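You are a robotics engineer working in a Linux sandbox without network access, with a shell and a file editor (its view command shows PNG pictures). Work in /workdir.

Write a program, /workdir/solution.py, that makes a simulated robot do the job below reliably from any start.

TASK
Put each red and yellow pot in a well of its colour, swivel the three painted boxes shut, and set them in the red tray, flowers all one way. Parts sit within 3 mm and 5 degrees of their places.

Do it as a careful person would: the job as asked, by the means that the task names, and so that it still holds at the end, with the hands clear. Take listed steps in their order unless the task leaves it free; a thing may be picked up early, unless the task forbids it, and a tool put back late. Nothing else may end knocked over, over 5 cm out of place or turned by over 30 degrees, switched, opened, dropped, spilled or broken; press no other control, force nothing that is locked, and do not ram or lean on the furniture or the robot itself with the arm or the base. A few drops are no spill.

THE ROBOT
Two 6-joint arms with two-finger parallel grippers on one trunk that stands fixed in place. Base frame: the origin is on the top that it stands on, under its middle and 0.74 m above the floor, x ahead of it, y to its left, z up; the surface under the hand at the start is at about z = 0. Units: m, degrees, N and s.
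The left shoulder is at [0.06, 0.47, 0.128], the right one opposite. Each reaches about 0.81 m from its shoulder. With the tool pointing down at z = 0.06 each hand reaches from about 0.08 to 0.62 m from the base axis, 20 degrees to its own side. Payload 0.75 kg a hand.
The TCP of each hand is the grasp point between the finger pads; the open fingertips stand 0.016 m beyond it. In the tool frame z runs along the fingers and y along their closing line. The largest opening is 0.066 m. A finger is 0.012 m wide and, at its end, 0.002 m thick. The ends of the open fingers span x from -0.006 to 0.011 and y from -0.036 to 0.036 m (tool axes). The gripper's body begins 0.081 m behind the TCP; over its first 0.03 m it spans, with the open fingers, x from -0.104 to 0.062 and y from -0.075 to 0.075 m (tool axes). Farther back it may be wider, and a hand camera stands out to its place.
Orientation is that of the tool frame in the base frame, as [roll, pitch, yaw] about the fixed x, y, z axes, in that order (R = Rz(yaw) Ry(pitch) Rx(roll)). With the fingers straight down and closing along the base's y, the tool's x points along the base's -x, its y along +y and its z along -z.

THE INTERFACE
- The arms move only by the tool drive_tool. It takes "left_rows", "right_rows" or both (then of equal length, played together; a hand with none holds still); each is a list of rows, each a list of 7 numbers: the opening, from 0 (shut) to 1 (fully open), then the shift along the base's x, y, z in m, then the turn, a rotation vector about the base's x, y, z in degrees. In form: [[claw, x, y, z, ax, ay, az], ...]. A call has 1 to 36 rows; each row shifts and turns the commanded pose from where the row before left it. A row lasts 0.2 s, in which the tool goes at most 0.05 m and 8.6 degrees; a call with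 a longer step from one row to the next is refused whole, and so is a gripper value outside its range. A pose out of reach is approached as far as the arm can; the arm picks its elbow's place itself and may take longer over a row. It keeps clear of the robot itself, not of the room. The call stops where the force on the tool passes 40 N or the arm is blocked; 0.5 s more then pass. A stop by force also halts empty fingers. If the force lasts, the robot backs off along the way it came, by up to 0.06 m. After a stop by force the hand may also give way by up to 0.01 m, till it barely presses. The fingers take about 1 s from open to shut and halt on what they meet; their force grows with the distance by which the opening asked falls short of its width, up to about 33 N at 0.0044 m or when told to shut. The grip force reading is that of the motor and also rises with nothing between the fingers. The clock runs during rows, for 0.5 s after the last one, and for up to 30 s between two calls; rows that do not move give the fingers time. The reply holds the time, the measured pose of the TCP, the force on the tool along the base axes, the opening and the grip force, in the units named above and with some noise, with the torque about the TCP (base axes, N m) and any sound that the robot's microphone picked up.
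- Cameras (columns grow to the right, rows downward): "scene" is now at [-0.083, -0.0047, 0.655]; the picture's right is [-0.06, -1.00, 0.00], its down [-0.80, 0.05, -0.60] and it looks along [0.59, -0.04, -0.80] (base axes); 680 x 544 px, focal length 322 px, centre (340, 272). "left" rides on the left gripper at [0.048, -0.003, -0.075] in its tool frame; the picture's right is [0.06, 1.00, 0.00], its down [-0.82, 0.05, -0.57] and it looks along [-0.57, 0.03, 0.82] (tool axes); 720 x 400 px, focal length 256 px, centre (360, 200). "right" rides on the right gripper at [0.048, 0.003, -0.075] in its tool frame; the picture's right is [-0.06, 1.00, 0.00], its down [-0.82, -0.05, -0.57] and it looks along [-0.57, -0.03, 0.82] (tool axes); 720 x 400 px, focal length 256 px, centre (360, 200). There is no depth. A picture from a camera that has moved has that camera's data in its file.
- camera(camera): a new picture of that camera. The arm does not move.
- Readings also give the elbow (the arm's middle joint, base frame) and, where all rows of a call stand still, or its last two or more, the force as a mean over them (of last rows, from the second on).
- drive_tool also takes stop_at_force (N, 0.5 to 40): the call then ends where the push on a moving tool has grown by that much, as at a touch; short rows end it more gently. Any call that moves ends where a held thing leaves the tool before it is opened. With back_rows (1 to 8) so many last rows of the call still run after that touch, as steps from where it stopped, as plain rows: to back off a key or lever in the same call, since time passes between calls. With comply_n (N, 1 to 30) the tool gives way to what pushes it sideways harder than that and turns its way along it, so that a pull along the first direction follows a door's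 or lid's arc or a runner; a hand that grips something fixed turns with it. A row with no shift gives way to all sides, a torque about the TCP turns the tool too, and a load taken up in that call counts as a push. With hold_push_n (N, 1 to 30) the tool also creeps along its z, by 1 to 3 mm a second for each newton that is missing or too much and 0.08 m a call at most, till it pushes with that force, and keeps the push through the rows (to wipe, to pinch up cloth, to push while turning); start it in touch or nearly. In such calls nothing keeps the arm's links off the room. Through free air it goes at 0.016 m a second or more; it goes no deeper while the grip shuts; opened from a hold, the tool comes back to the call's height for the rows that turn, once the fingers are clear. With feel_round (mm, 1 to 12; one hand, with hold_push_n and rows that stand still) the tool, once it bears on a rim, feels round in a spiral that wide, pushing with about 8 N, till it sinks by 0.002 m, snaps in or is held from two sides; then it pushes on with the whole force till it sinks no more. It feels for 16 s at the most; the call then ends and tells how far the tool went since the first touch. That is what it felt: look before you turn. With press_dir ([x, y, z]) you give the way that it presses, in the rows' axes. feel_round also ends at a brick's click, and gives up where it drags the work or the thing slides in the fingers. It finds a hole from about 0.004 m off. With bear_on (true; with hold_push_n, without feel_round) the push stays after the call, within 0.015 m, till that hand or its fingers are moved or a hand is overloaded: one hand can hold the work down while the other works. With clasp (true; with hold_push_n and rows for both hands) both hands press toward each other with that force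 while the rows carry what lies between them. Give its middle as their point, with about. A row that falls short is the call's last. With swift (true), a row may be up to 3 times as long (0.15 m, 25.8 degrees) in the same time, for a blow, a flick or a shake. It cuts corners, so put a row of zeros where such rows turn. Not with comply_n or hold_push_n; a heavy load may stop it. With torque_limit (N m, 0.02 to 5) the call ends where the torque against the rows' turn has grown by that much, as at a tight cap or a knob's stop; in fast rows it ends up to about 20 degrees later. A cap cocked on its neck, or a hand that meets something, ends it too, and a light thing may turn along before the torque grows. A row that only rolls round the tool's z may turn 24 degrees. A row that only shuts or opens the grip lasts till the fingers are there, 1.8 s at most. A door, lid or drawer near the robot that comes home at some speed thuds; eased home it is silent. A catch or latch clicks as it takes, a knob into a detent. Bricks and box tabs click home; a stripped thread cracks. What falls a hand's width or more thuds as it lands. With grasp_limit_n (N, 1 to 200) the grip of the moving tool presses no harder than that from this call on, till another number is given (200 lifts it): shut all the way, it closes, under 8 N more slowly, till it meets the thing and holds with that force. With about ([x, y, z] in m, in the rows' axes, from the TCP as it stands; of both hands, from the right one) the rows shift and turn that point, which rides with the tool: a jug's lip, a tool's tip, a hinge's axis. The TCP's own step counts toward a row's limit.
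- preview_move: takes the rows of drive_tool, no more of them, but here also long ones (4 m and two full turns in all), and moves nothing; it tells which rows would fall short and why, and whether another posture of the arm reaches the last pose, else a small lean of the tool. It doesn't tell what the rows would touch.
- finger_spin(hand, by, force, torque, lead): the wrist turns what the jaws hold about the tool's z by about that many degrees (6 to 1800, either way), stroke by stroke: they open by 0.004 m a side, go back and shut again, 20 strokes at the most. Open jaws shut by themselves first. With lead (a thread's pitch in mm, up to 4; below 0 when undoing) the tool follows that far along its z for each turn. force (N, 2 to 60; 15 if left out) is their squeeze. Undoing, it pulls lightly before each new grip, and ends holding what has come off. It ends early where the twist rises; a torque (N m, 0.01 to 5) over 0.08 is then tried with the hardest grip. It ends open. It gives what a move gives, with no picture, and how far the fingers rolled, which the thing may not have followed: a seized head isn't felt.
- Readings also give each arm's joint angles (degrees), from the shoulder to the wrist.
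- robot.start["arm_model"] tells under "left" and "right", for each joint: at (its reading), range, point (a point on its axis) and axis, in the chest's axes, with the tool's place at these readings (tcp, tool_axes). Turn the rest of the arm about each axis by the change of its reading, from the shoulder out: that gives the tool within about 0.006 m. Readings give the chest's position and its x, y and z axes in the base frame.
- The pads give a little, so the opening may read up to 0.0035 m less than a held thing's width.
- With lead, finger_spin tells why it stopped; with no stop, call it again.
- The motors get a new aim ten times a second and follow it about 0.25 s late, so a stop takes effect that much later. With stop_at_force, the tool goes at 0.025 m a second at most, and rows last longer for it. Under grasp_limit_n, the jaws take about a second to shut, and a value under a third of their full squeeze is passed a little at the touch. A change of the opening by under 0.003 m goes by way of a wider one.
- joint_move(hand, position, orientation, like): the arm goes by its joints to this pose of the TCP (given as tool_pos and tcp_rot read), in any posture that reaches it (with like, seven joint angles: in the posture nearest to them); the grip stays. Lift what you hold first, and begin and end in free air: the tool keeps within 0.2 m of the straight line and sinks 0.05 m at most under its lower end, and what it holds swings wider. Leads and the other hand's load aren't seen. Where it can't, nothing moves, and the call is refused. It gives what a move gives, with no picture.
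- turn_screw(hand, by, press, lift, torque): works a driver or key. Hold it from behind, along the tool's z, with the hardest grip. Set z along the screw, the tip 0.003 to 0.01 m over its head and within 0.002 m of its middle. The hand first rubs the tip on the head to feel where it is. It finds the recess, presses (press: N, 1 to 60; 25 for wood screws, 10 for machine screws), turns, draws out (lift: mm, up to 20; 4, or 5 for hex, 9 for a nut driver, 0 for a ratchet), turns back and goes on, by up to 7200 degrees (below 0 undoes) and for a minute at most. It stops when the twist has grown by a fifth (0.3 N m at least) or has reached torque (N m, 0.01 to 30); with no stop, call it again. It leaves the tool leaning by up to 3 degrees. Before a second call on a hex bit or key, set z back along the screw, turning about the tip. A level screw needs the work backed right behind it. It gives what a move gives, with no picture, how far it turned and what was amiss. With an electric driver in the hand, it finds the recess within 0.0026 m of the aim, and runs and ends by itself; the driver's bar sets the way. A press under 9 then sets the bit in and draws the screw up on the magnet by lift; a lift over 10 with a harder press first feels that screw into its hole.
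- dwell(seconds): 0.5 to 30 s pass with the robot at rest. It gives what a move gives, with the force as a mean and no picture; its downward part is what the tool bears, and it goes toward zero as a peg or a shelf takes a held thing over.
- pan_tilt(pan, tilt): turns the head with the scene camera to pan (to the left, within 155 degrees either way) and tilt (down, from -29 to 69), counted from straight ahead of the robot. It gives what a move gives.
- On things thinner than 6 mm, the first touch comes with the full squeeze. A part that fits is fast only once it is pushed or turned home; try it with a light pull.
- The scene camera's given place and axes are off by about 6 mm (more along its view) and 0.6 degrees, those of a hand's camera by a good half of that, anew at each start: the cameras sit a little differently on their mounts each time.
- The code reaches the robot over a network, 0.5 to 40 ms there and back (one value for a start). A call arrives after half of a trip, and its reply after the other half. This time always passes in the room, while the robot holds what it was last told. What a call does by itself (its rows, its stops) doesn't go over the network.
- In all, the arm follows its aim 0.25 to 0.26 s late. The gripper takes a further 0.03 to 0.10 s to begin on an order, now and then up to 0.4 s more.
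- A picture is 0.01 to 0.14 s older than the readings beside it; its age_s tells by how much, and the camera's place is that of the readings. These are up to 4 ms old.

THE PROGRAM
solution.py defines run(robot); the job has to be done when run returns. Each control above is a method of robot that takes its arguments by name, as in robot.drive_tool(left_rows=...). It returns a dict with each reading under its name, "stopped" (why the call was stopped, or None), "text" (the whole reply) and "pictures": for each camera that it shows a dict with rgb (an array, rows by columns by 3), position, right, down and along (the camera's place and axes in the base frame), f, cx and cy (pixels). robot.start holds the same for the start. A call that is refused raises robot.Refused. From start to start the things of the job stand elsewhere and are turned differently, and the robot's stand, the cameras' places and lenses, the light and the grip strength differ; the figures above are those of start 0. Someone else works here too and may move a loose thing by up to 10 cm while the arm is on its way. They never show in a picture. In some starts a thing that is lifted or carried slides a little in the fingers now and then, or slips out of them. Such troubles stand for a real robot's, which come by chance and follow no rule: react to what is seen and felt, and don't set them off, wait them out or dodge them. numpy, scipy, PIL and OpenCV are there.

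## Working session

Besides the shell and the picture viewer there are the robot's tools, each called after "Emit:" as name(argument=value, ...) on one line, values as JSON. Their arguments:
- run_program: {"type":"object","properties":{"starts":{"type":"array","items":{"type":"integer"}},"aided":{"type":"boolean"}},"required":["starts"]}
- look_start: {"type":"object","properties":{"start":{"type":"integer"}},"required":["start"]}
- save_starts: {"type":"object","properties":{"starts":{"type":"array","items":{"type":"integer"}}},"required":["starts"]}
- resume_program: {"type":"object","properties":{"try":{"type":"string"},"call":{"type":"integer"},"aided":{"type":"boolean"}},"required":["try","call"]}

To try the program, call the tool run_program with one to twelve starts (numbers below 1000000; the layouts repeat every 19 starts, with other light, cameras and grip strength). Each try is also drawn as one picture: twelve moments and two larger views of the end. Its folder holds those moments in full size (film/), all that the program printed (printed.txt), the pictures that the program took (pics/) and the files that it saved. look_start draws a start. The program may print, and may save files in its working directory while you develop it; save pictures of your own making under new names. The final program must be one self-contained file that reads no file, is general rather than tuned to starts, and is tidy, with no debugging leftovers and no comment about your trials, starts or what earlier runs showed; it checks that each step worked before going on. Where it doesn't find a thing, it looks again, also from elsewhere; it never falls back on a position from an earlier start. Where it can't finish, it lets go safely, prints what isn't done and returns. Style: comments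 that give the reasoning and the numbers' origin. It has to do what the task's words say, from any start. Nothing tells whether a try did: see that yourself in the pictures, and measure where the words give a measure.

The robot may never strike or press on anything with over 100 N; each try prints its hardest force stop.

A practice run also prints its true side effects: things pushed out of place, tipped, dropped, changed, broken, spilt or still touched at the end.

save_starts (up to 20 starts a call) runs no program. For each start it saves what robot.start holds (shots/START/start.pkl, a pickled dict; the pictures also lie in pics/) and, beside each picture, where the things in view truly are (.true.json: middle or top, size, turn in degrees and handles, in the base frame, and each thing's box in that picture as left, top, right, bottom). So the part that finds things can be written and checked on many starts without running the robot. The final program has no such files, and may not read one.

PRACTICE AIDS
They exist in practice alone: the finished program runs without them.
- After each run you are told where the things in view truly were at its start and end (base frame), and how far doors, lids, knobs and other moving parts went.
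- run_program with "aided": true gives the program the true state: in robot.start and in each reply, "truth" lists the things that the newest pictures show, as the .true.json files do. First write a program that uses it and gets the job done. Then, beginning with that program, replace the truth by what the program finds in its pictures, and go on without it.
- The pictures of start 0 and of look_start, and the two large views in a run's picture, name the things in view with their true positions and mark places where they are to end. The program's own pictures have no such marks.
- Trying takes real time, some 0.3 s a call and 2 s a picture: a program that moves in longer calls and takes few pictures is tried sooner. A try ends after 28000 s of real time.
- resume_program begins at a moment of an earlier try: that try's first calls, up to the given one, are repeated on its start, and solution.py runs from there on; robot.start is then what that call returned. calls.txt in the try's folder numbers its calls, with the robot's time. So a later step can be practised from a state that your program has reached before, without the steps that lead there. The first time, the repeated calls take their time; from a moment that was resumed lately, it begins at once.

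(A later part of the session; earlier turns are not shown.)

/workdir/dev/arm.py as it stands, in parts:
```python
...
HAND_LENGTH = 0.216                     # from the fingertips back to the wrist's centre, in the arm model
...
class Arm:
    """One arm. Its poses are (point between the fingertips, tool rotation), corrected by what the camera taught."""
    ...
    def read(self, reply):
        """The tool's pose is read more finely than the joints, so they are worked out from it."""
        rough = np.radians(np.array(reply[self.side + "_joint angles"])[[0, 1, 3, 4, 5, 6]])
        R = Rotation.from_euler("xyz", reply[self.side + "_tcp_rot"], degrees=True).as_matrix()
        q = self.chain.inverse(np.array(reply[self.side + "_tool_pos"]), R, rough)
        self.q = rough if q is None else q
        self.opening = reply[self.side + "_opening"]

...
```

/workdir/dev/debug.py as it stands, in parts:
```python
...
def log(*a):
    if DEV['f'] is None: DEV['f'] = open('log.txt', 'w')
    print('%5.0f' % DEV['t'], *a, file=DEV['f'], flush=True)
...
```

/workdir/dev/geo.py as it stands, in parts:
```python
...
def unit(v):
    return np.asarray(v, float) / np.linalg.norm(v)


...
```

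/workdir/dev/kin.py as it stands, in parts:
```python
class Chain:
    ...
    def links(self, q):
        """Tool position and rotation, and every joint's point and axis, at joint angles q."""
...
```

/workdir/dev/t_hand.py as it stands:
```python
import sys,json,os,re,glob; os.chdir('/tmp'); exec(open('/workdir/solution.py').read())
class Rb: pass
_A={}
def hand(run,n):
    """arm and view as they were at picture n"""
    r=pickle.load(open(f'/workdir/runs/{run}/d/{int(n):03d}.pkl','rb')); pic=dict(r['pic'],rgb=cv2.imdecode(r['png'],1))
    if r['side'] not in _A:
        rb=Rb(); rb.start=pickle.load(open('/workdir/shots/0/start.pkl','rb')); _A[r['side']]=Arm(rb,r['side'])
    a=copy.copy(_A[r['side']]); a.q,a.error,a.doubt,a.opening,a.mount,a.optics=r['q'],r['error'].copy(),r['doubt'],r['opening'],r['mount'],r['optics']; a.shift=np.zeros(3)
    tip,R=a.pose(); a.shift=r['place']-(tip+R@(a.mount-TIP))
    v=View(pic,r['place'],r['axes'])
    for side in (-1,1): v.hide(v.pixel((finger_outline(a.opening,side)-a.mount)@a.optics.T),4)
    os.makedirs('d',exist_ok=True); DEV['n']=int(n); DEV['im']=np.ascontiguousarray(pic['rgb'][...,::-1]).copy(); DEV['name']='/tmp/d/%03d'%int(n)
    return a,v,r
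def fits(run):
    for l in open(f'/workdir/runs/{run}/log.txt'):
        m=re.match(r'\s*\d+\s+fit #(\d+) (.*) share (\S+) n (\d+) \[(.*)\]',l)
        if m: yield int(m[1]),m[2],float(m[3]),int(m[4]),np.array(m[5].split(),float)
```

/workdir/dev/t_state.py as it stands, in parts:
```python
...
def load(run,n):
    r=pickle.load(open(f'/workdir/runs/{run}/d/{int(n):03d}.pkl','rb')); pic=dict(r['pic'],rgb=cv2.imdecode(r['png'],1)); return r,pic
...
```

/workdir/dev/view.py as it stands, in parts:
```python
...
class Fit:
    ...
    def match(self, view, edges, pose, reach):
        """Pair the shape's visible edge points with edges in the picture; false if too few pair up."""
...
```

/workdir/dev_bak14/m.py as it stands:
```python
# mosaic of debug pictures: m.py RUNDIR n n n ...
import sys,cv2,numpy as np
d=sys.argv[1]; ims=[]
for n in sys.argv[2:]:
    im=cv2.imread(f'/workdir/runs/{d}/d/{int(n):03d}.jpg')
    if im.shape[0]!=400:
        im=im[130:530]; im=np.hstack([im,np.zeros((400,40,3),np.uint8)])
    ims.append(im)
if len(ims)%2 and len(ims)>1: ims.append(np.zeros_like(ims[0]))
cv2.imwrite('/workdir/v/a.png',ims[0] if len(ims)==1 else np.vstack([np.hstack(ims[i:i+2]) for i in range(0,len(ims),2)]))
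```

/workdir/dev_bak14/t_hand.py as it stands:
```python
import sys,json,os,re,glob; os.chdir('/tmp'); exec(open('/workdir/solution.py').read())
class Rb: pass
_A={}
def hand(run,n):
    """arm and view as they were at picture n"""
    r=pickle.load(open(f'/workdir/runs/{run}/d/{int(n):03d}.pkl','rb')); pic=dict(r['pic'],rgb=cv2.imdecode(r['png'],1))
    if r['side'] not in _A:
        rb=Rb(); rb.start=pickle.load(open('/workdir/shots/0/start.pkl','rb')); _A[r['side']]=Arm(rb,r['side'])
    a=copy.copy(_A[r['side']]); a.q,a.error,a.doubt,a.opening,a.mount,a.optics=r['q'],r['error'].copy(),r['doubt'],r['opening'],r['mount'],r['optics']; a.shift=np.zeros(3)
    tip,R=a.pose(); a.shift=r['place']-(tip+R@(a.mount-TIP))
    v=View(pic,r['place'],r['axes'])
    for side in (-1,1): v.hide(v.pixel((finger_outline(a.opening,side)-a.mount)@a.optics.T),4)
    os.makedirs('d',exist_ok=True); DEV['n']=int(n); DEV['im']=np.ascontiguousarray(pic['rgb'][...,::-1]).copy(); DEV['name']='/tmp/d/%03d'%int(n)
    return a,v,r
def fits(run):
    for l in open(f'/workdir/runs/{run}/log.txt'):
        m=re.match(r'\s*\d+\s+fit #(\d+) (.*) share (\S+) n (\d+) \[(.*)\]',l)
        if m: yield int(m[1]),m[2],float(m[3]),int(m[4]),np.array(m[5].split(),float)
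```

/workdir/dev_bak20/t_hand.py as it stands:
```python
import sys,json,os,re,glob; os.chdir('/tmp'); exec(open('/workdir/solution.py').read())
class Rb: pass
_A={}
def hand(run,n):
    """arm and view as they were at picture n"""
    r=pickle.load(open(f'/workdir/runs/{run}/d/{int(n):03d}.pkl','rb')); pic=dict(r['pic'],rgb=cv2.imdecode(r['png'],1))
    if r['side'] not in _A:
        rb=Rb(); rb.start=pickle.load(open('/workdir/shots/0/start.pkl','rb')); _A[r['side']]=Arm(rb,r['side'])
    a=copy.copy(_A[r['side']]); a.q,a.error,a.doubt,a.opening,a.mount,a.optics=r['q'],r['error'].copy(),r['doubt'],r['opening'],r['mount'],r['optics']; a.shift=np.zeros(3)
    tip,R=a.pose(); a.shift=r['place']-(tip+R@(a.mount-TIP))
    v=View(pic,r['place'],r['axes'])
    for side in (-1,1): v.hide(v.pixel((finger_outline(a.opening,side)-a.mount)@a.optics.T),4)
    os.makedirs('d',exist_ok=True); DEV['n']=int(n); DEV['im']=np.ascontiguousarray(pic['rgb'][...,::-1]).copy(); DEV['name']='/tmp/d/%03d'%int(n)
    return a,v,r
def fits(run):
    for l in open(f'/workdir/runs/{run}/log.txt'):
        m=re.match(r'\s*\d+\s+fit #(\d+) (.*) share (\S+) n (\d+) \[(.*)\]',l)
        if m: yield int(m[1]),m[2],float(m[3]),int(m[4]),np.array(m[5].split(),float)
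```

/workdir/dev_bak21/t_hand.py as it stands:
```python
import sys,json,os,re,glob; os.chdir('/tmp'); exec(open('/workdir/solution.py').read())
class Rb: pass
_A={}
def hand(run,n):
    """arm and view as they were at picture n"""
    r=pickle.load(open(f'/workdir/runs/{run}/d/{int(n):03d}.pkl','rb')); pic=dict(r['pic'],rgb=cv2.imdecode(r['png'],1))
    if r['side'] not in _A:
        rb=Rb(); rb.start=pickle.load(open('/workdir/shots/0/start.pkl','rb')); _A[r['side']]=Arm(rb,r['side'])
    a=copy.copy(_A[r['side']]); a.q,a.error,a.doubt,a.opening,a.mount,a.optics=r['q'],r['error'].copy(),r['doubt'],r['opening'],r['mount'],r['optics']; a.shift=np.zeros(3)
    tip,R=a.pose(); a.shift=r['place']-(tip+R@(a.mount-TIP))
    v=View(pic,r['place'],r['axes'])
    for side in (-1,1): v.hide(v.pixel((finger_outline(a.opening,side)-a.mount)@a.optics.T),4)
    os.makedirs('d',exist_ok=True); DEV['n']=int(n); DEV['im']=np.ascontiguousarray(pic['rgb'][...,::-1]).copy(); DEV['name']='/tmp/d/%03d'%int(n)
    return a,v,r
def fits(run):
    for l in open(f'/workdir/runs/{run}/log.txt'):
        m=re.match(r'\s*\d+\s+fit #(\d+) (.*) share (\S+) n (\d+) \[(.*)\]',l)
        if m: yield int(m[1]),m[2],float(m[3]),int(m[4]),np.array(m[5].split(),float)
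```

View /workdir/v/a.png

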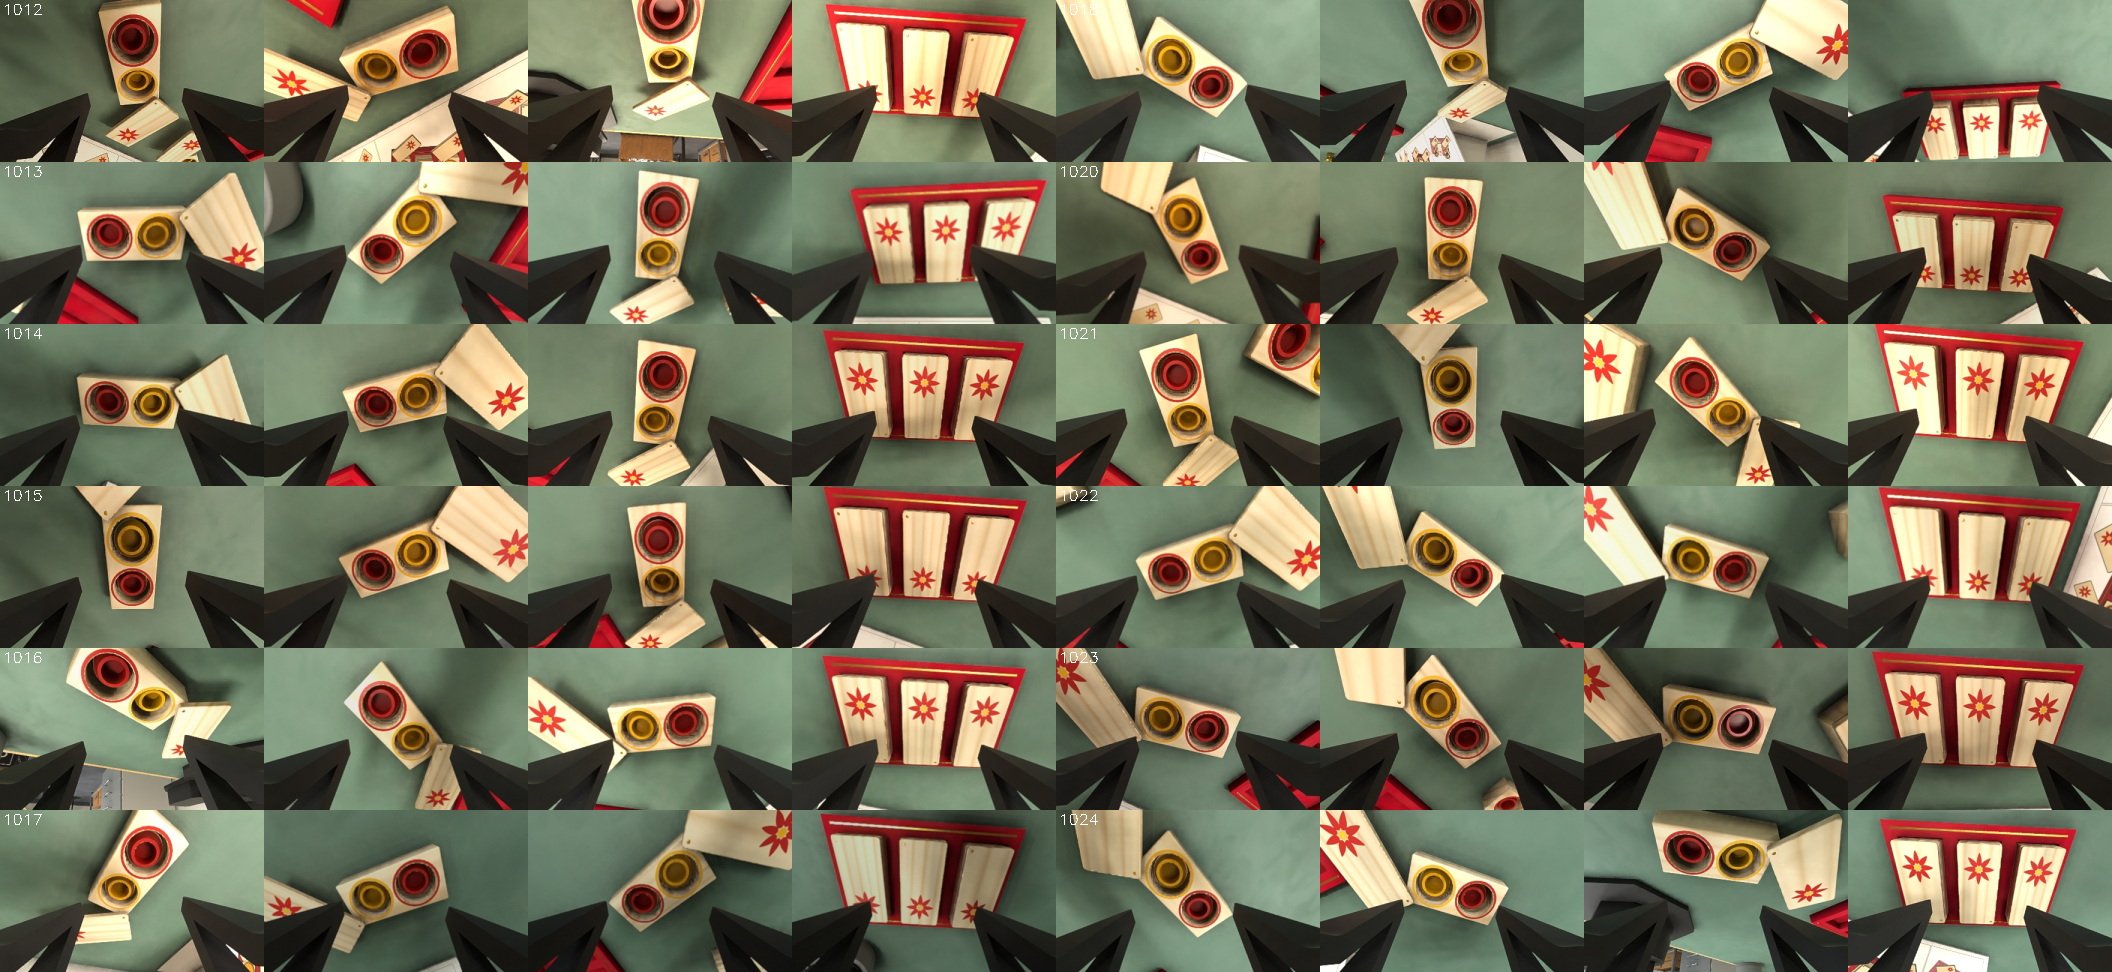

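```bash
cd /workdir/dev; cat m.py; grep -E "SURVEY|STEP" ../runs/023_start1015/log.txt | tail -26 | cut -c1-200
```

```text
# mosaic of debug pictures: m.py RUNDIR n n [RUNDIR n ...]
import sys,cv2,numpy as np
ims=[]
for n in sys.argv[1:]:
    if '_' in n: d=n; continue
    im=cv2.imread(f'/workdir/runs/{d}/d/{int(n):03d}.jpg')
    if im.shape[0]!=400:
        im=im[130:530]; im=np.hstack([im,np.zeros((400,40,3),np.uint8)])
    ims.append(im)
if len(ims)%2 and len(ims)>1: ims.append(np.zeros_like(ims[0]))
cv2.imwrite('/workdir/v/a.png',ims[0] if len(ims)==1 else np.vstack([np.hstack(ims[i:i+2]) for i in range(0,len(ims),2)]))
  393 STEP seat left box (213,303)->(377,204) merit 1.03 grip x14 z18 yaw 180 lean 0 open 63
  432 SURVEY #84 cpu 67 b(399,139,19,l-0RYST|1.00 0.97) b(377,203,19,l0RYS|1.00 0.88) b(320,-118,34,l0RYS|1.00 0.82) t(399,139,19|0.00 0.00)
  432 STEP look_over left 
  441 SURVEY #86 cpu 69 b(399,139,19,l-0RYST|1.00 0.97) b(377,203,19,l0RYST|1.00 0.88) b(320,-118,34,l0RYS|1.00 0.80) t(399,139,19|0.00 0.00)
  441 STEP carry_aside right box (320,-118)->(292,-176) merit 1.91 grip x-14 z18 yaw 0 lean 0 open 63
  467 SURVEY #91 cpu 74 b(399,139,19,l-0RYST|1.00 0.97) b(377,203,19,l0RYST|1.00 0.88) b(293,-177,33,l0RYS|1.00 0.80) t(399,139,19|0.00 0.00)
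  467 STEP carry_aside right box (293,-177)->(356,-144) merit 1.90 grip x-14 z18 yaw 0 lean 0 open 63
  494 SURVEY #96 cpu 79 b(399,139,19,l-0RYST|1.00 0.97) b(377,204,19,l0RYST|1.00 0.88) b(357,-144,31,l0RYS|1.00 0.79) t(399,139,19|0.00 0.00)
  494 STEP carry_aside right box (357,-144)->(388,-144) merit 1.92 grip x-14 z18 yaw 0 lean 0 open 63
  520 SURVEY #101 cpu 84 b(399,139,19,l-0RYST|1.00 0.97) b(377,204,19,l0RYST|1.00 0.88) b(390,-143,61,l0RYS|1.00 0.91) t(399,139,19|0.00 0.00)
  520 STEP seat right box (390,-143)->(420,75) merit 0.03 grip x0 z24 yaw 0 lean 32 open 63
  550 SURVEY #107 cpu 87 b(399,139,18,l-0RYST|1.00 0.97) b(377,203,18,l0RYST|1.00 0.88) b(389,-143,60,l0RYS|1.00 0.92) t(399,139,18|0.00 0.00)
  550 STEP look_over left 
  560 SURVEY #109 cpu 90 b(399,139,19,l-0RYST|1.00 0.97) b(377,203,19,l0RYST|1.00 0.88) b(389,-143,60,l0RYS|1.00 0.91) t(399,139,19|0.00 0.00)
  560 STEP carry_aside right box (389,-143)->(388,-208) merit 1.91 grip x-14 z18 yaw 0 lean 0 open 63
  586 SURVEY #114 cpu 95 b(399,139,19,l-0RYST|1.00 0.97) b(377,203,19,l0RYST|1.00 0.88) b(388,-209,61,l0RYS|1.00 0.92) t(399,139,19|0.00 0.00)
  586 STEP seat right box (388,-209)->(420,74) merit -0.19 grip x-14 z24 yaw 0 lean 32 open 63
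  618 SURVEY #120 cpu 98 b(385,184,26,l-0RYST|1.00 0.97) b(355,245,26,l0RYST|1.00 0.88) b(389,-211,58,l0RYS|0.99 0.93) t(385,184,26|0.00 0.00)
  618 STEP look_over left 
  626 SURVEY #122 cpu 101 b(385,184,26,l-0RYST|1.00 0.97) b(355,245,26,l0RYST|1.00 0.88) b(389,-211,58,l0RYS|0.98 0.96) t(385,184,26|0.00 0.00)
  626 STEP carry_aside right box (389,-211)->(260,0) merit 1.73 grip x-14 z18 yaw 0 lean 0 open 63
  654 SURVEY #127 cpu 106 b(385,184,26,l-0RYST|1.00 0.97) b(355,245,26,l0RYST|1.00 0.88) b(256,1,57,l0RYS|1.00 0.82) t(385,184,26|0.00 0.00)
  654 STEP seat left box (256,1)->(414,123) merit 1.02 grip x14 z18 yaw 180 lean 0 open 63
  687 SURVEY #133 cpu 108 b(385,185,26,l-0RYST|1.00 0.97) b(355,245,26,l0RYST|1.00 0.88) b(415,124,26,l0RYS|1.00 0.82) t(385,185,26|0.00 0.00)
  687 STEP look_over left 
  694 SURVEY #135 cpu 109 b(385,185,26,l-0RYST|1.00 0.97) b(355,246,26,l0RYST|1.00 0.88) b(415,124,26,l0RYST|1.00 0.82) t(385,185,26|0.00 0.00)
```

```bash
cd /workdir/dev; awk '$1>=596 && $1<=612' ../runs/023_start1015/log.txt | cut -c1-210; python3 m.py 023_start1015 105 118 023_start1018 93 023_start1021 86 94 95
```

```text
  596   drive 1 [ 0.6 -1.4 -0.2] [ 0.   0.1 -0.   1.   0.2 -0.9] sag [-0.1  0.3 -0.   1.6 -1.4 -2.1]
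  597   drive 1 [-0.1 -0.8 -0.4] [-0.   0.  -0.1  0.5  0.1 -0.6] sag [-0.1  0.3 -0.   1.9 -1.3 -2.4]
  599 gripped box 0.0471 [-0.9  0.3  1. ] [-0.2  0.  24.9]
  599 travel right [407.8  70.3  72.7] yaw 19 room 0.016 z [33.1 33.1 33.1 33.1 33.1 33.1 47.  47.  52.7 72.7]
  604   drive 20 [ -8.3   3.5 -14.8] [-0.1 -1.1  0.  -2.4  0.3  3. ] sag [-0.1  0.3 -0.1  2.1 -1.3 -2.6]
  604   fit #118 hold box share 0.41 n 39 [-0.8 -0.4 -0.8 -0.2 -0.9 -0.5  0.3]
  604   fit #118 tray-L share 0.35 n 22 [411.4 139.7  26.1   0.    4.6   0.1  -0.    0.6   1.6   0.5]
  604 TROUBLE the tray is not where it was 
  604 travel right [ 380.6 -221.4   44.9] yaw 59 room 0.016 z [68.6 48.6 47.4 47.2 32.9 32.7 32.4 32.2 44.9]
  609   drive 18 [0.1 0.1 4.7] [ 0.   0.7  0.   0.3 -0.3 -0.3] sag [-0.2 -0.5 -0.   0.7 -1.  -1.2]
  609   fit #119 hold box share 0.80 n 76 [ 0.3  0.   0.8 -0.3  0.5 -0.5  0.4]
  610   drive 2 [-0.5 -2.   0.4] [ 0.1  0.3 -0.1  1.3 -0.3 -1.3] sag [-0.2  0.   0.   0.9 -1.3 -1.5]
  612   drive 3 [ 0.5 -1.7  1.6] [ 0.1  0.4 -0.1  1.1  0.1 -1. ] sag [-0.2  0.1 -0.   1.4 -1.4 -1.9]
  612 lowered [ 0.5 -1.7  0.6]
```

View /workdir/v/a.png

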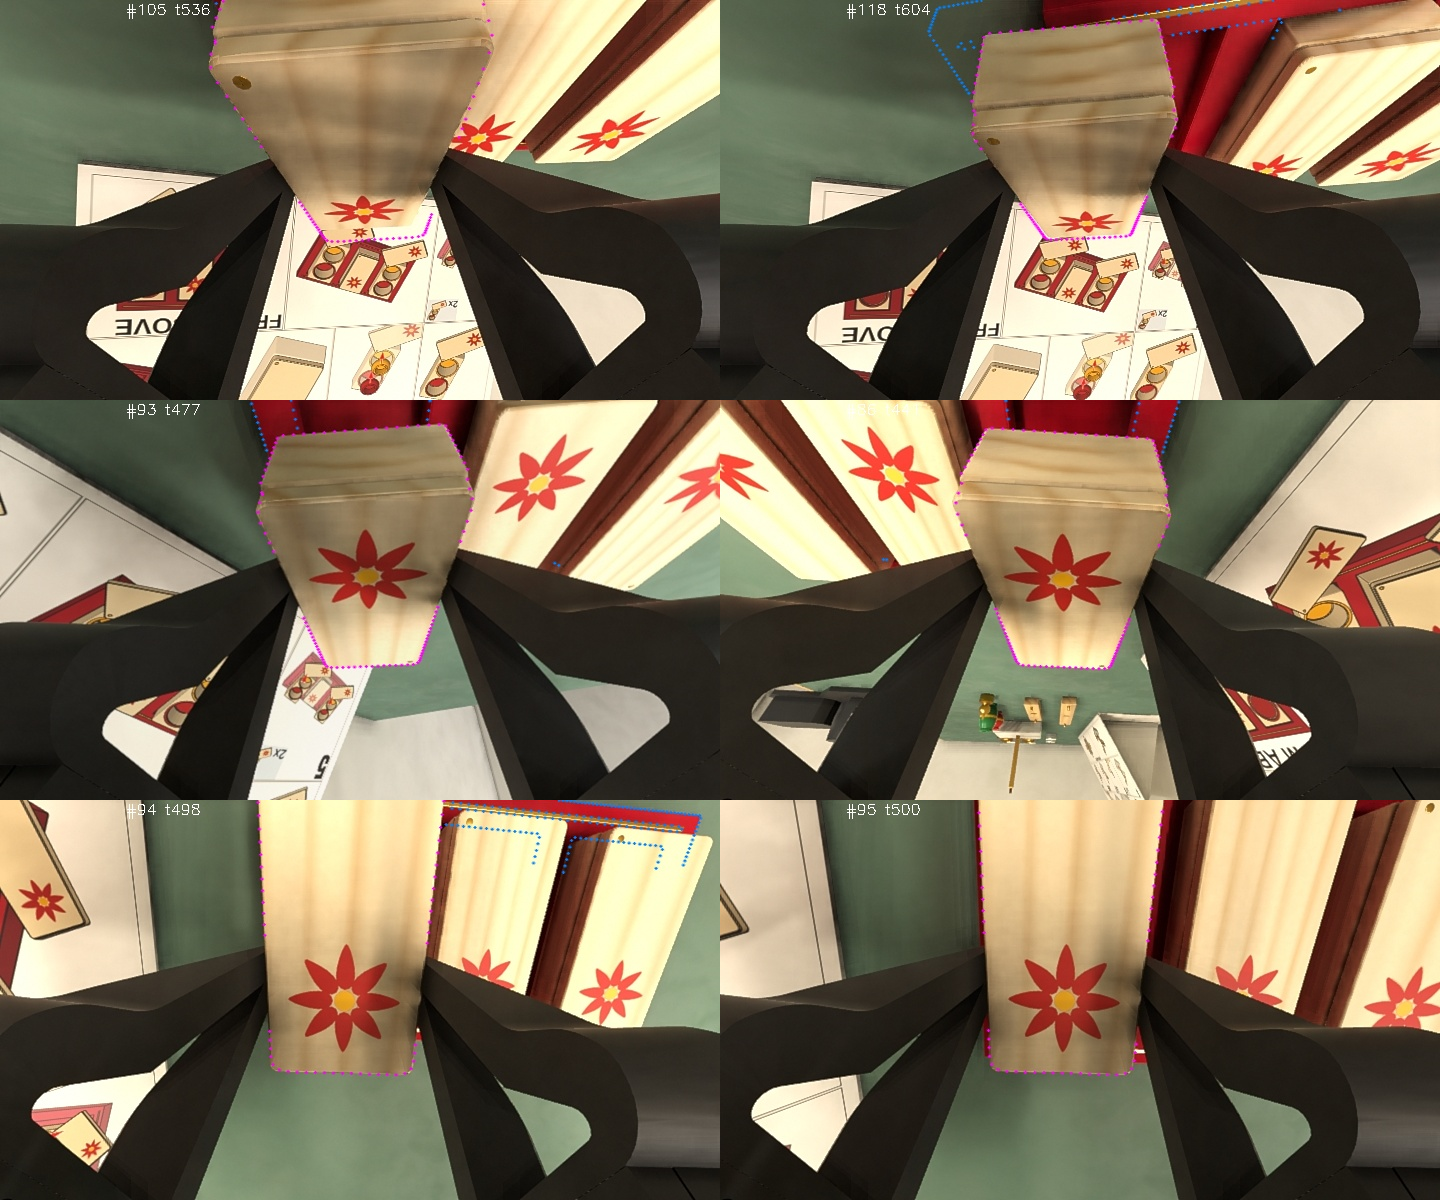

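```bash
cd /workdir/dev; cat > t_droop.py <<'EOF'
import glob,re,numpy as np
np.set_printoptions(precision=2,suppress=True,linewidth=200)
rows=[]
for f in sorted(glob.glob('/workdir/runs/02[123]_start*/log.txt')):
    L=open(f).read().split('\n'); last={}; load=False
    for i,l in enumerate(L[:-1]):
        if 'gripped' in l: load='box' in l
        if 'SURVEY' in l: load=False
        m=re.match(r'\s*(\d+) travel (\w+) \[(.*?)\] yaw (\S+)',l)
        if not m: continue
        d=re.match(r'\s*\d+\s+drive (\d+) \[(.*?)\] \[(.*?)\] sag \[(.*?)\]',L[i+1])
        g=np.array(m[3].split(),float); r=np.hypot(g[0]-60,abs(g[1]-(470 if m[2]=='left' else -470)))
        if d and m[2] in last: rows.append((f[14:27],int(m[1]),m[2],load,last[m[2]],r,g[2],*[np.array(x.split(),float) for x in d.groups()[1:]]))
        last[m[2]]=r
R=[r for r in rows if r[6]<150]
dr=np.array([r[5]-r[4] for r in R]); r1=np.array([r[5] for r in R]); z=np.array([r[7][2] for r in R]); ld=np.array([r[3] for r in R])
print(len(R), 'z pct',np.percentile(z,[0,1,5,25,50,75,95,100]))
print('loaded z',np.percentile(z[ld],[0,5,25,50,75,95,100]))
for lo in range(200,700,50):
    k=(r1>=lo)&(r1<lo+50)
    if k.any(): print(lo,k.sum(),'z %.1f +- %.1f min %.1f'%(z[k].mean(),z[k].std(),z[k].min()),'true sag',np.mean([r[8]+r[9] for r,kk in zip(R,k) if kk],0),np.std([r[8]+r[9] for r,kk in zip(R,k) if kk],0))
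for r in sorted(R,key=lambda r:r[7][2])[:14]: print(r[:4],'%.0f->%.0f'%r[4:6],r[7],r[8],r[9])
EOF
python3 t_droop.py
```

```text
1041 z pct [-14.8  -10.56  -7.9   -4.4   -2.1   -0.1    3.3    6.7 ]
loaded z [-14.8   -8.44  -5.5   -3.5   -1.6    0.34   6.7 ]
200 87 z 1.4 +- 2.0 min -2.9 true sag [ 0.03  0.06 -0.01 -0.03 -0.93  0.03] [0.34 0.35 0.32 0.22 0.4  0.44]
250 120 z 0.5 +- 2.5 min -4.6 true sag [ 0.01 -0.12 -0.06 -0.02 -0.87  0.06] [0.24 0.31 0.31 0.22 0.37 0.34]
300 99 z -0.6 +- 2.3 min -6.3 true sag [ 0.05 -0.29 -0.08 -0.02 -0.78  0.05] [0.2  0.36 0.37 0.34 0.38 0.45]
350 141 z -1.4 +- 2.2 min -7.1 true sag [ 0.   -0.42 -0.11 -0.07 -0.79  0.05] [0.17 0.33 0.36 0.21 0.35 0.29]
400 206 z -2.8 +- 2.3 min -12.4 true sag [-0.03 -0.54 -0.22 -0.02 -0.69  0.02] [0.21 0.36 0.38 0.25 0.37 0.34]
450 190 z -4.2 +- 2.0 min -8.8 true sag [-0.06 -0.68 -0.13 -0.06 -0.77  0.06] [0.17 0.29 0.42 0.23 0.37 0.29]
500 82 z -5.1 +- 2.8 min -13.7 true sag [-0.1  -0.7  -0.2   0.01 -0.75 -0.02] [0.2  0.35 0.51 0.23 0.4  0.29]
550 30 z -5.8 +- 2.7 min -11.9 true sag [-0.06 -0.75 -0.29 -0.09 -0.75  0.01] [0.15 0.43 0.68 0.23 0.51 0.22]
600 30 z -7.3 +- 3.3 min -14.8 true sag [-0.17 -0.79 -0.19 -0.07 -0.82  0.02] [0.18 0.3  0.62 0.33 0.46 0.36]
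650 16 z -9.4 +- 1.4 min -12.9 true sag [-0.24 -0.76 -0.3  -0.17 -0.88  0.15] [0.08 0.22 0.48 0.25 0.36 0.25]
('023_start1015', 599, 'right', True) 408->643 [ -8.3   3.5 -14.8] [-0.1 -1.1  0.  -2.4  0.3  3. ] [-0.1  0.3 -0.1  2.1 -1.3 -2.6]
('023_start1013', 390, 'left', True) 202->527 [ -0.8  -0.3 -13.7] [-0.3 -1.3 -0.3  0.6  0.7 -0.6] [ 0.2  0.5  0.6 -0.4 -2.   0.4]
('023_start1014', 229, 'left', False) 200->661 [ -4.9   0.3 -12.9] [-0.3 -0.9 -0.4 -0.5  0.2  0.1] [ 0.1 -0.1  0.   0.2 -0.8  0.1]
('021_start1008', 54, 'right', False) 208->400 [  2.9  -0.9 -12.4] [ 0.  -1.5 -0.4  0.6  1.6 -0.5] [ 0.5  1.4  0.2 -1.  -2.   1.2]
('023_start1015', 241, 'left', False) 200->561 [ -2.5   1.1 -11.9] [-0.3 -1.2 -0.   0.1  0.1 -0.4] [ 0.2 -0.4 -0.5 -0.1 -0.3  0.1]
('022_start1030', 392, 'left', False) 200->544 [  0.6   2.  -11.6] [ 0.1 -0.9 -0.5  0.   0.4  0. ] [ 0.  -0.3  0.7 -0.1 -1.2  0.1]
('023_start1021', 529, 'left', False) 200->624 [ -3.6   0.  -11.6] [-0.3 -1.2  0.1 -0.1 -0.  -0.3] [ 0.3 -0.3  0.3 -0.1 -0.7  0.3]
('023_start1017', 202, 'left', False) 200->684 [ -5.6   0.5 -10.9] [-0.4 -0.6 -0.5 -0.  -0.1  0.1] [ 0.  -0.1  0.2  0.2 -0.9 -0.3]
('021_start1002', 394, 'left', True) 224->517 [ -2.5  -3.4 -10.8] [-0.4 -1.2  0.  -0.   0.5 -0.6] [ 0.6  0.1  0.  -0.1 -1.2  0.5]
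('023_start1020', 385, 'left', True) 294->534 [ -0.4   0.2 -10.7] [-0.  -0.9 -0.4 -0.   0.7 -0.4] [ 0.2  0.3  0.2 -0.5 -1.5  0.8]
('023_start1015', 203, 'left', False) 200->574 [ -2.2   2.5 -10.6] [-0.2 -0.8 -0.5  0.   0.1 -0. ] [-0.   0.1 -0.5  0.  -0.4  0. ]
('021_start1008', 159, 'left', False) 200->564 [  3.2   1.6 -10.5] [ 0.4 -1.4  0.5 -0.2 -0.1  0.7] [-0.4 -0.1 -0.6  0.1 -0.2 -0.6]
('023_start1018', 156, 'left', False) 200->646 [ -3.5   2.7 -10.5] [-0.2 -0.3 -1.1 -0.1  0.4  0.2] [-0.1 -0.3  0.7 -0.1 -1.3 -0.2]
('021_start1010', 136, 'left', False) 200->605 [ -0.5   4.  -10.4] [ 0.3 -0.3 -1.3 -0.1  1.  -0.1] [-0.4 -0.1 -0.3  0.3 -0.5 -0.4]
```

```bash
cd /workdir/runs; awk '$1>=388 && $1<=445' 023_start1013/log.txt | grep -v "  drive\| dip " | cut -c1-190; echo; awk '$1>=470 && $1<=520' 023_start1022/log.txt | grep -v "  drive\| dip " | cut -c1-190
```

```text
  389   fit #76 box share 0.84 n 89 [122.2 264.7  83.3   0.2  -0.    0.2  -0.    0.3   0.1   0.4]
  390 gripped box 0.0469 [-1.1 -0.3  1.5] [-15.1   0.   15.6]
  390 travel left [314.    8.2  67.3] yaw 1 room 0.016 z [27.9 27.9 27.8 27.8 41.8 41.7 41.7 41.7 47.3 67.3]
  395   fit #77 hold box share 0.84 n 80 [ 0.6  0.8 -0.1  0.2  0.1 -0.2  0.7]
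  395   fit #77 tray share 0.89 n 231 [326.6  12.1   1.2   0.   -0.2  -0.1   0.2   0.1   0.2   0. ]
  395 offset [-2.4  3.5  0.2] -0.0
  397   fit #78 hold box share 0.83 n 79 [ 0.   0.   0.  -0.   0.   0.   0.7]
  397   fit #78 tray share 0.79 n 205 [328.    9.8   1.3   0.    0.1  -0.    0.1   0.    0.1   0. ]
  403 dipped [-0.5  0.5 11.9]
  403 ON RIM
  403   fit #79 hold box share 0.85 n 81 [-0.   0.   0.   0.   0.   0.   0.7]
  406   fit #80 hold box share 0.83 n 79 [ 0.   0.  -0.   0.1  0.  -0.   0.7]
  406   fit #80 tray share 0.83 n 219 [327.9  10.    1.3   0.    0.   -0.1   0.2   0.1   0.1   0. ]
  409 dipped [-0.2  1.2 11.9]
  409 ON RIM
  409   fit #81 hold box share 0.84 n 80 [-0.   0.1  0.1 -0.1 -0.3  0.1  0.8]
  412   fit #82 hold box share 0.86 n 82 [-0.  -0.1 -0.  -0.   0.  -0.1  0.7]
  412   fit #82 tray share 0.85 n 242 [327.6   9.9   1.3   0.    0.    0.    0.1   0.    0.1   0. ]
  418 dipped [ 1.7  0.3 11.4]
  418 ON RIM
  418   fit #83 hold box share 0.87 n 83 [-0.  -0.  -0.   0.   0.   0.   0.7]
  421   fit #84 hold box share 0.83 n 79 [ 0.   0.1  0.   0.  -0.   0.1  0.8]
  421   fit #84 tray share 0.84 n 222 [327.8  10.3   1.4   0.   -0.1   0.1   0.2   0.1   0.1   0. ]
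  426 dipped [-1.7  1.1 11.6]
  426 ON RIM
  426   fit #85 hold box share 0.82 n 78 [-0.  -0.   0.  -0.  -0.3 -0.   0.8]
  429   fit #86 hold box share 0.85 n 81 [ 0.   0.  -0.   0.1 -0.   0.   0.8]
  429   fit #86 tray share 0.81 n 220 [327.8  10.1   1.4   0.   -0.   -0.    0.1   0.1   0.1   0. ]
  433 dipped [-0.7  1.9 11.4]
  433 ON RIM
  433   fit #87 hold box share 0.84 n 80 [-0.  -0.   0.   0.  -0.1 -0.   0.7]
  436   fit #88 hold box share 0.85 n 81 [ 0.   0.  -0.   0.   0.   0.   0.8]
  436   fit #88 tray share 0.82 n 221 [327.7   9.9   1.4   0.    0.3  -0.    0.1   0.    0.1   0. ]
  439 dipped [ 0.7 -2.   5.9]
  440 lowered [0.9 0.  0.8]
  443 travel left [259.9 470.  250. ] yaw -0 room 0.016 z [ 49.1  59.2  76.4  97.  121.  147.  173.  196.9 217.5 234.8 250. ]

  474   fit #88 hold box share 0.93 n 88 [ 0.2  0.  -0.   0.2  0.   0.4 -0.1]
  474   fit #88 tray share 0.94 n 196 [327.1  82.1  86.5   0.    0.3  -0.    0.2   0.5   0.3   0.1]
  474 offset [-2.5  7.2 -0.1] -0.0
  476   fit #89 hold box share 0.95 n 91 [-0.   0.  -0.2  0.   0.3 -0.  -0. ]
  476   fit #89 tray share 0.91 n 91 [328.7  77.2  86.1   0.   -1.3  -0.2  -0.    0.3   0.1   0.1]
  482 dipped [ 2.   0.9 12.3]
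  482 ON RIM
  482   fit #90 hold box share 0.93 n 89 [-0.   0.   0.   0.  -0.1  0.  -0. ]
  485   fit #91 hold box share 0.93 n 89 [ 0. -0. -0. -0.  0. -0. -0.]
  485   fit #91 tray-L share 0.89 n 115 [327.8  78.   86.1   0.    4.   -0.   -0.2   0.3   0.2   0.1]
  492 dipped [ 0.8 -0.6  8.3]
  493 lowered [0.2 1.8 5.1]
  493 ON RIM
  493   fit #92 hold box share 0.72 n 69 [-0.1  0.   0.1 -0.  -0.1  0.  -0. ]
  496   fit #93 hold box share 0.94 n 89 [ 0.1 -0.  -0.1  0.1  0.1 -0.  -0. ]
  496   fit #93 tray share 0.90 n 120 [326.8  78.2  86.1   0.   -0.6   0.5   0.1   0.4   0.2   0.1]
  503 dipped [-0.6 -0.6 16.1]
  503 ON RIM
  503   fit #94 hold box share 0.95 n 91 [-0.  0.  0. -0.  0.  0. -0.]
  505   fit #95 hold box share 0.97 n 93 [ 0. -0.  0.  0. -0. -0.  0.]
  505   fit #95 tray share 0.93 n 97 [327.1  77.4  86.    0.   -0.3  -0.   -0.2   0.3   0.2   0.1]
  509 dipped [-3.1  0.7 11.4]
  509 ON RIM
  509   fit #96 hold box share 0.78 n 74 [-0.3 -0.  -0.  -0.2 -2.7  0.  -0. ]
  512   fit #97 hold box share 0.93 n 89 [-0.1 -0.1 -0.1 -0.1 -3.  -0.1 -0.1]
  512   fit #97 tray share 0.87 n 135 [328.   78.9  86.4   0.   -0.4   0.6  -0.1   0.4   0.2   0.1]
  519 dipped [-0.9  1.3  8.1]
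  520 lowered [1.4 1.3 3.7]
```

```bash
cd /workdir/dev; cat > t_seats.py <<'EOF'
import glob,re,sys,numpy as np,collections
S=collections.defaultdict(list)
for f in sorted(sum((glob.glob('/workdir/runs/%s_start*/log.txt'%p) for p in sys.argv[1:]),[])):
    T=open(f).read().split('STEP ')
    for t in T:
        m=re.match(r'seat (\w+) box .* merit (\S+) grip x(\S+) z(\S+) yaw (\S+) lean (\S+) open',t)
        if not m: continue
        t=t.split('SURVEY')[0]; x=round(float(m[3])*np.cos(np.radians(float(m[5]))))
        n=[int(k) for k in re.findall(r'tray\S* share \S+ n (\d+)',t)]
        S[x,float(m[6])].append((f[14:27],t.count('ON RIM'),'TROUBLE' in t,n[:2],float(m[2])))
for k in sorted(S):
    v=S[k]; print(k,len(v),'rim %d in %d'%(sum(a[1] for a in v),sum(a[1]>0 for a in v)),'trouble',sum(a[2] for a in v),'n first',sorted(a[3][0] for a in v if a[3])[:6],'n second',sorted(a[3][1] for a in v if len(a[3])>1)[:6],'merit',sorted(a[4] for a in v)[:4])
EOF
python3 t_seats.py 014 015 021 022 023; grep -h "STEP seat" ../runs/023_start10{18,21}/log.txt
```

```text
(-14, -20.0) 2 rim 4 in 1 trouble 1 n first [109, 117] n second [133, 185] merit [0.34, 0.55]
(-14, -10.0) 1 rim 4 in 1 trouble 1 n first [155] n second [164] merit [0.82]
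(-14, 0.0) 109 rim 63 in 29 trouble 9 n first [12, 65, 85, 87, 90, 93] n second [19, 28, 32, 34, 38, 40] merit [0.35, 0.48, 0.61, 0.66]
(-14, 10.0) 11 rim 9 in 3 trouble 1 n first [42, 53, 82, 97, 110, 120] n second [31, 37, 49, 55, 63, 89] merit [0.49, 0.57, 0.78, 0.81]
(-14, 20.0) 17 rim 7 in 6 trouble 11 n first [9, 9, 11, 11, 12, 15] n second [15, 18, 21, 24, 27, 28] merit [-1.25, -1.25, -0.98, -0.59]
(-14, 32.0) 1 rim 0 in 0 trouble 1 n first [22] n second [] merit [-0.19]
(0, 32.0) 1 rim 0 in 0 trouble 1 n first [0] n second [] merit [0.03]
(14, -20.0) 1 rim 0 in 0 trouble 1 n first [75] n second [0] merit [0.14]
  373 STEP seat left box (189,207)->(353,59) merit 1.93 grip x-14 z18 yaw 0 lean 0 open 63
  414 STEP seat left box (473,357)->(296,96) merit 1.04 grip x14 z18 yaw 180 lean 0 open 63
  458 STEP seat right box (443,-283)->(411,22) merit 0.76 grip x14 z18 yaw 180 lean 20 open 63
  507 STEP seat right box (443,-283)->(411,22) merit 0.36 grip x14 z18 yaw 180 lean 20 open 63
  336 STEP seat left box (286,294)->(354,66) merit 1.98 grip x14 z18 yaw 180 lean 0 open 63
  376 STEP seat left box (292,402)->(286,63) merit 1.12 grip x14 z18 yaw 180 lean 0 open 63
  416 STEP seat left box (187,-149)->(423,69) merit 0.52 grip x14 z18 yaw 180 lean 20 open 63
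  470 STEP seat left box (189,-149)->(423,69) merit 0.14 grip x14 z18 yaw 0 lean -20 open 63
  529 STEP seat left box (188,-150)->(423,69) merit 0.14 grip x14 z18 yaw 180 lean 20 open 63
```

```bash
cd /workdir/dev; cat > t_droop.py <<'EOF'
exec(open('/workdir/dev/t_hand.py').read())
np.set_printoptions(precision=2,suppress=True,linewidth=200)
rb=Rb(); rb.start=pickle.load(open('/workdir/shots/0/start.pkl','rb')); C={s:Arm(rb,s).chain for s in ('left','right')}
X=[];Y=[];G=[]
for f in sorted(glob.glob('/workdir/runs/02[123]_start*/log.txt')):
    L=open(f).read().split('\n')
    for i,l in enumerate(L[:-2]):
        m=re.match(r'\s*(\d+) travel (\w+) \[(.*?)\] yaw (\S+)',l)
        d=m and re.match(r'\s*\d+\s+drive (\d+) \[(.*?)\] \[(.*?)\] sag \[(.*?)\]',L[i+1])
        n=d and re.match(r'\s*\d+\s+fit #(\d+) (\w+ ?\w*)',L[i+2])
        if not n: continue
        q=pickle.load(open(f[:-7]+'d/%03d.pkl'%int(n[1]),'rb'))['q']; c=C[m[2]]; p,R,pts,ax=c.links(q)
        w=p+R[:,2]*(0.016-HAND_LENGTH); h=unit((w-c.shoulder)*[1,1,0])
        X.append([(pts[2]-c.shoulder)@h,(w-pts[2])@h,(p-w)@h,float(n[2]=='hold box')]); Y.append(np.array(d[3].split(),float)+np.array(d[4].split(),float)); G.append(f+m[2])
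X,Y=np.array(X),np.array(Y); g=np.unique(G,return_inverse=True)[1]; E=np.eye(g.max()+1)[g]
print(len(X),X.min(0),X.max(0))
for name,F in (('none',X[:,:0]),('all',X),('wrist',X[:,:2].sum(1,keepdims=True)),('tip',X[:,:3].sum(1,keepdims=True))):
    A=np.c_[F,E]; b=np.linalg.lstsq(A,Y,rcond=None)[0]; print(name,'rms',(Y-A@b).std(0)); print(b[:F.shape[1]])
EOF
python3 t_droop.py
```

```text
1041 [-0.1   0.23 -0.11  0.  ] [0.28 0.3  0.11 1.  ]
none rms [0.19 0.38 0.32 0.22 0.28 0.3 ]
[]
all rms [0.19 0.26 0.31 0.22 0.26 0.3 ]
[[-0.32 -2.83 -1.71  0.05  1.97 -0.34]
 [-1.77 -3.45  6.14 -0.29 -5.4   1.1 ]
 [-0.21  0.88 -0.78 -0.69 -1.52  0.8 ]
 [ 0.03 -0.1   0.    0.02 -0.07 -0.01]]
wrist rms [0.19 0.26 0.32 0.22 0.27 0.3 ]
[[-0.51 -2.92 -0.71 -0.03  0.84 -0.11]]
tip rms [0.19 0.28 0.32 0.22 0.27 0.3 ]
[[-0.46 -2.48 -0.68 -0.07  0.63 -0.04]]
```

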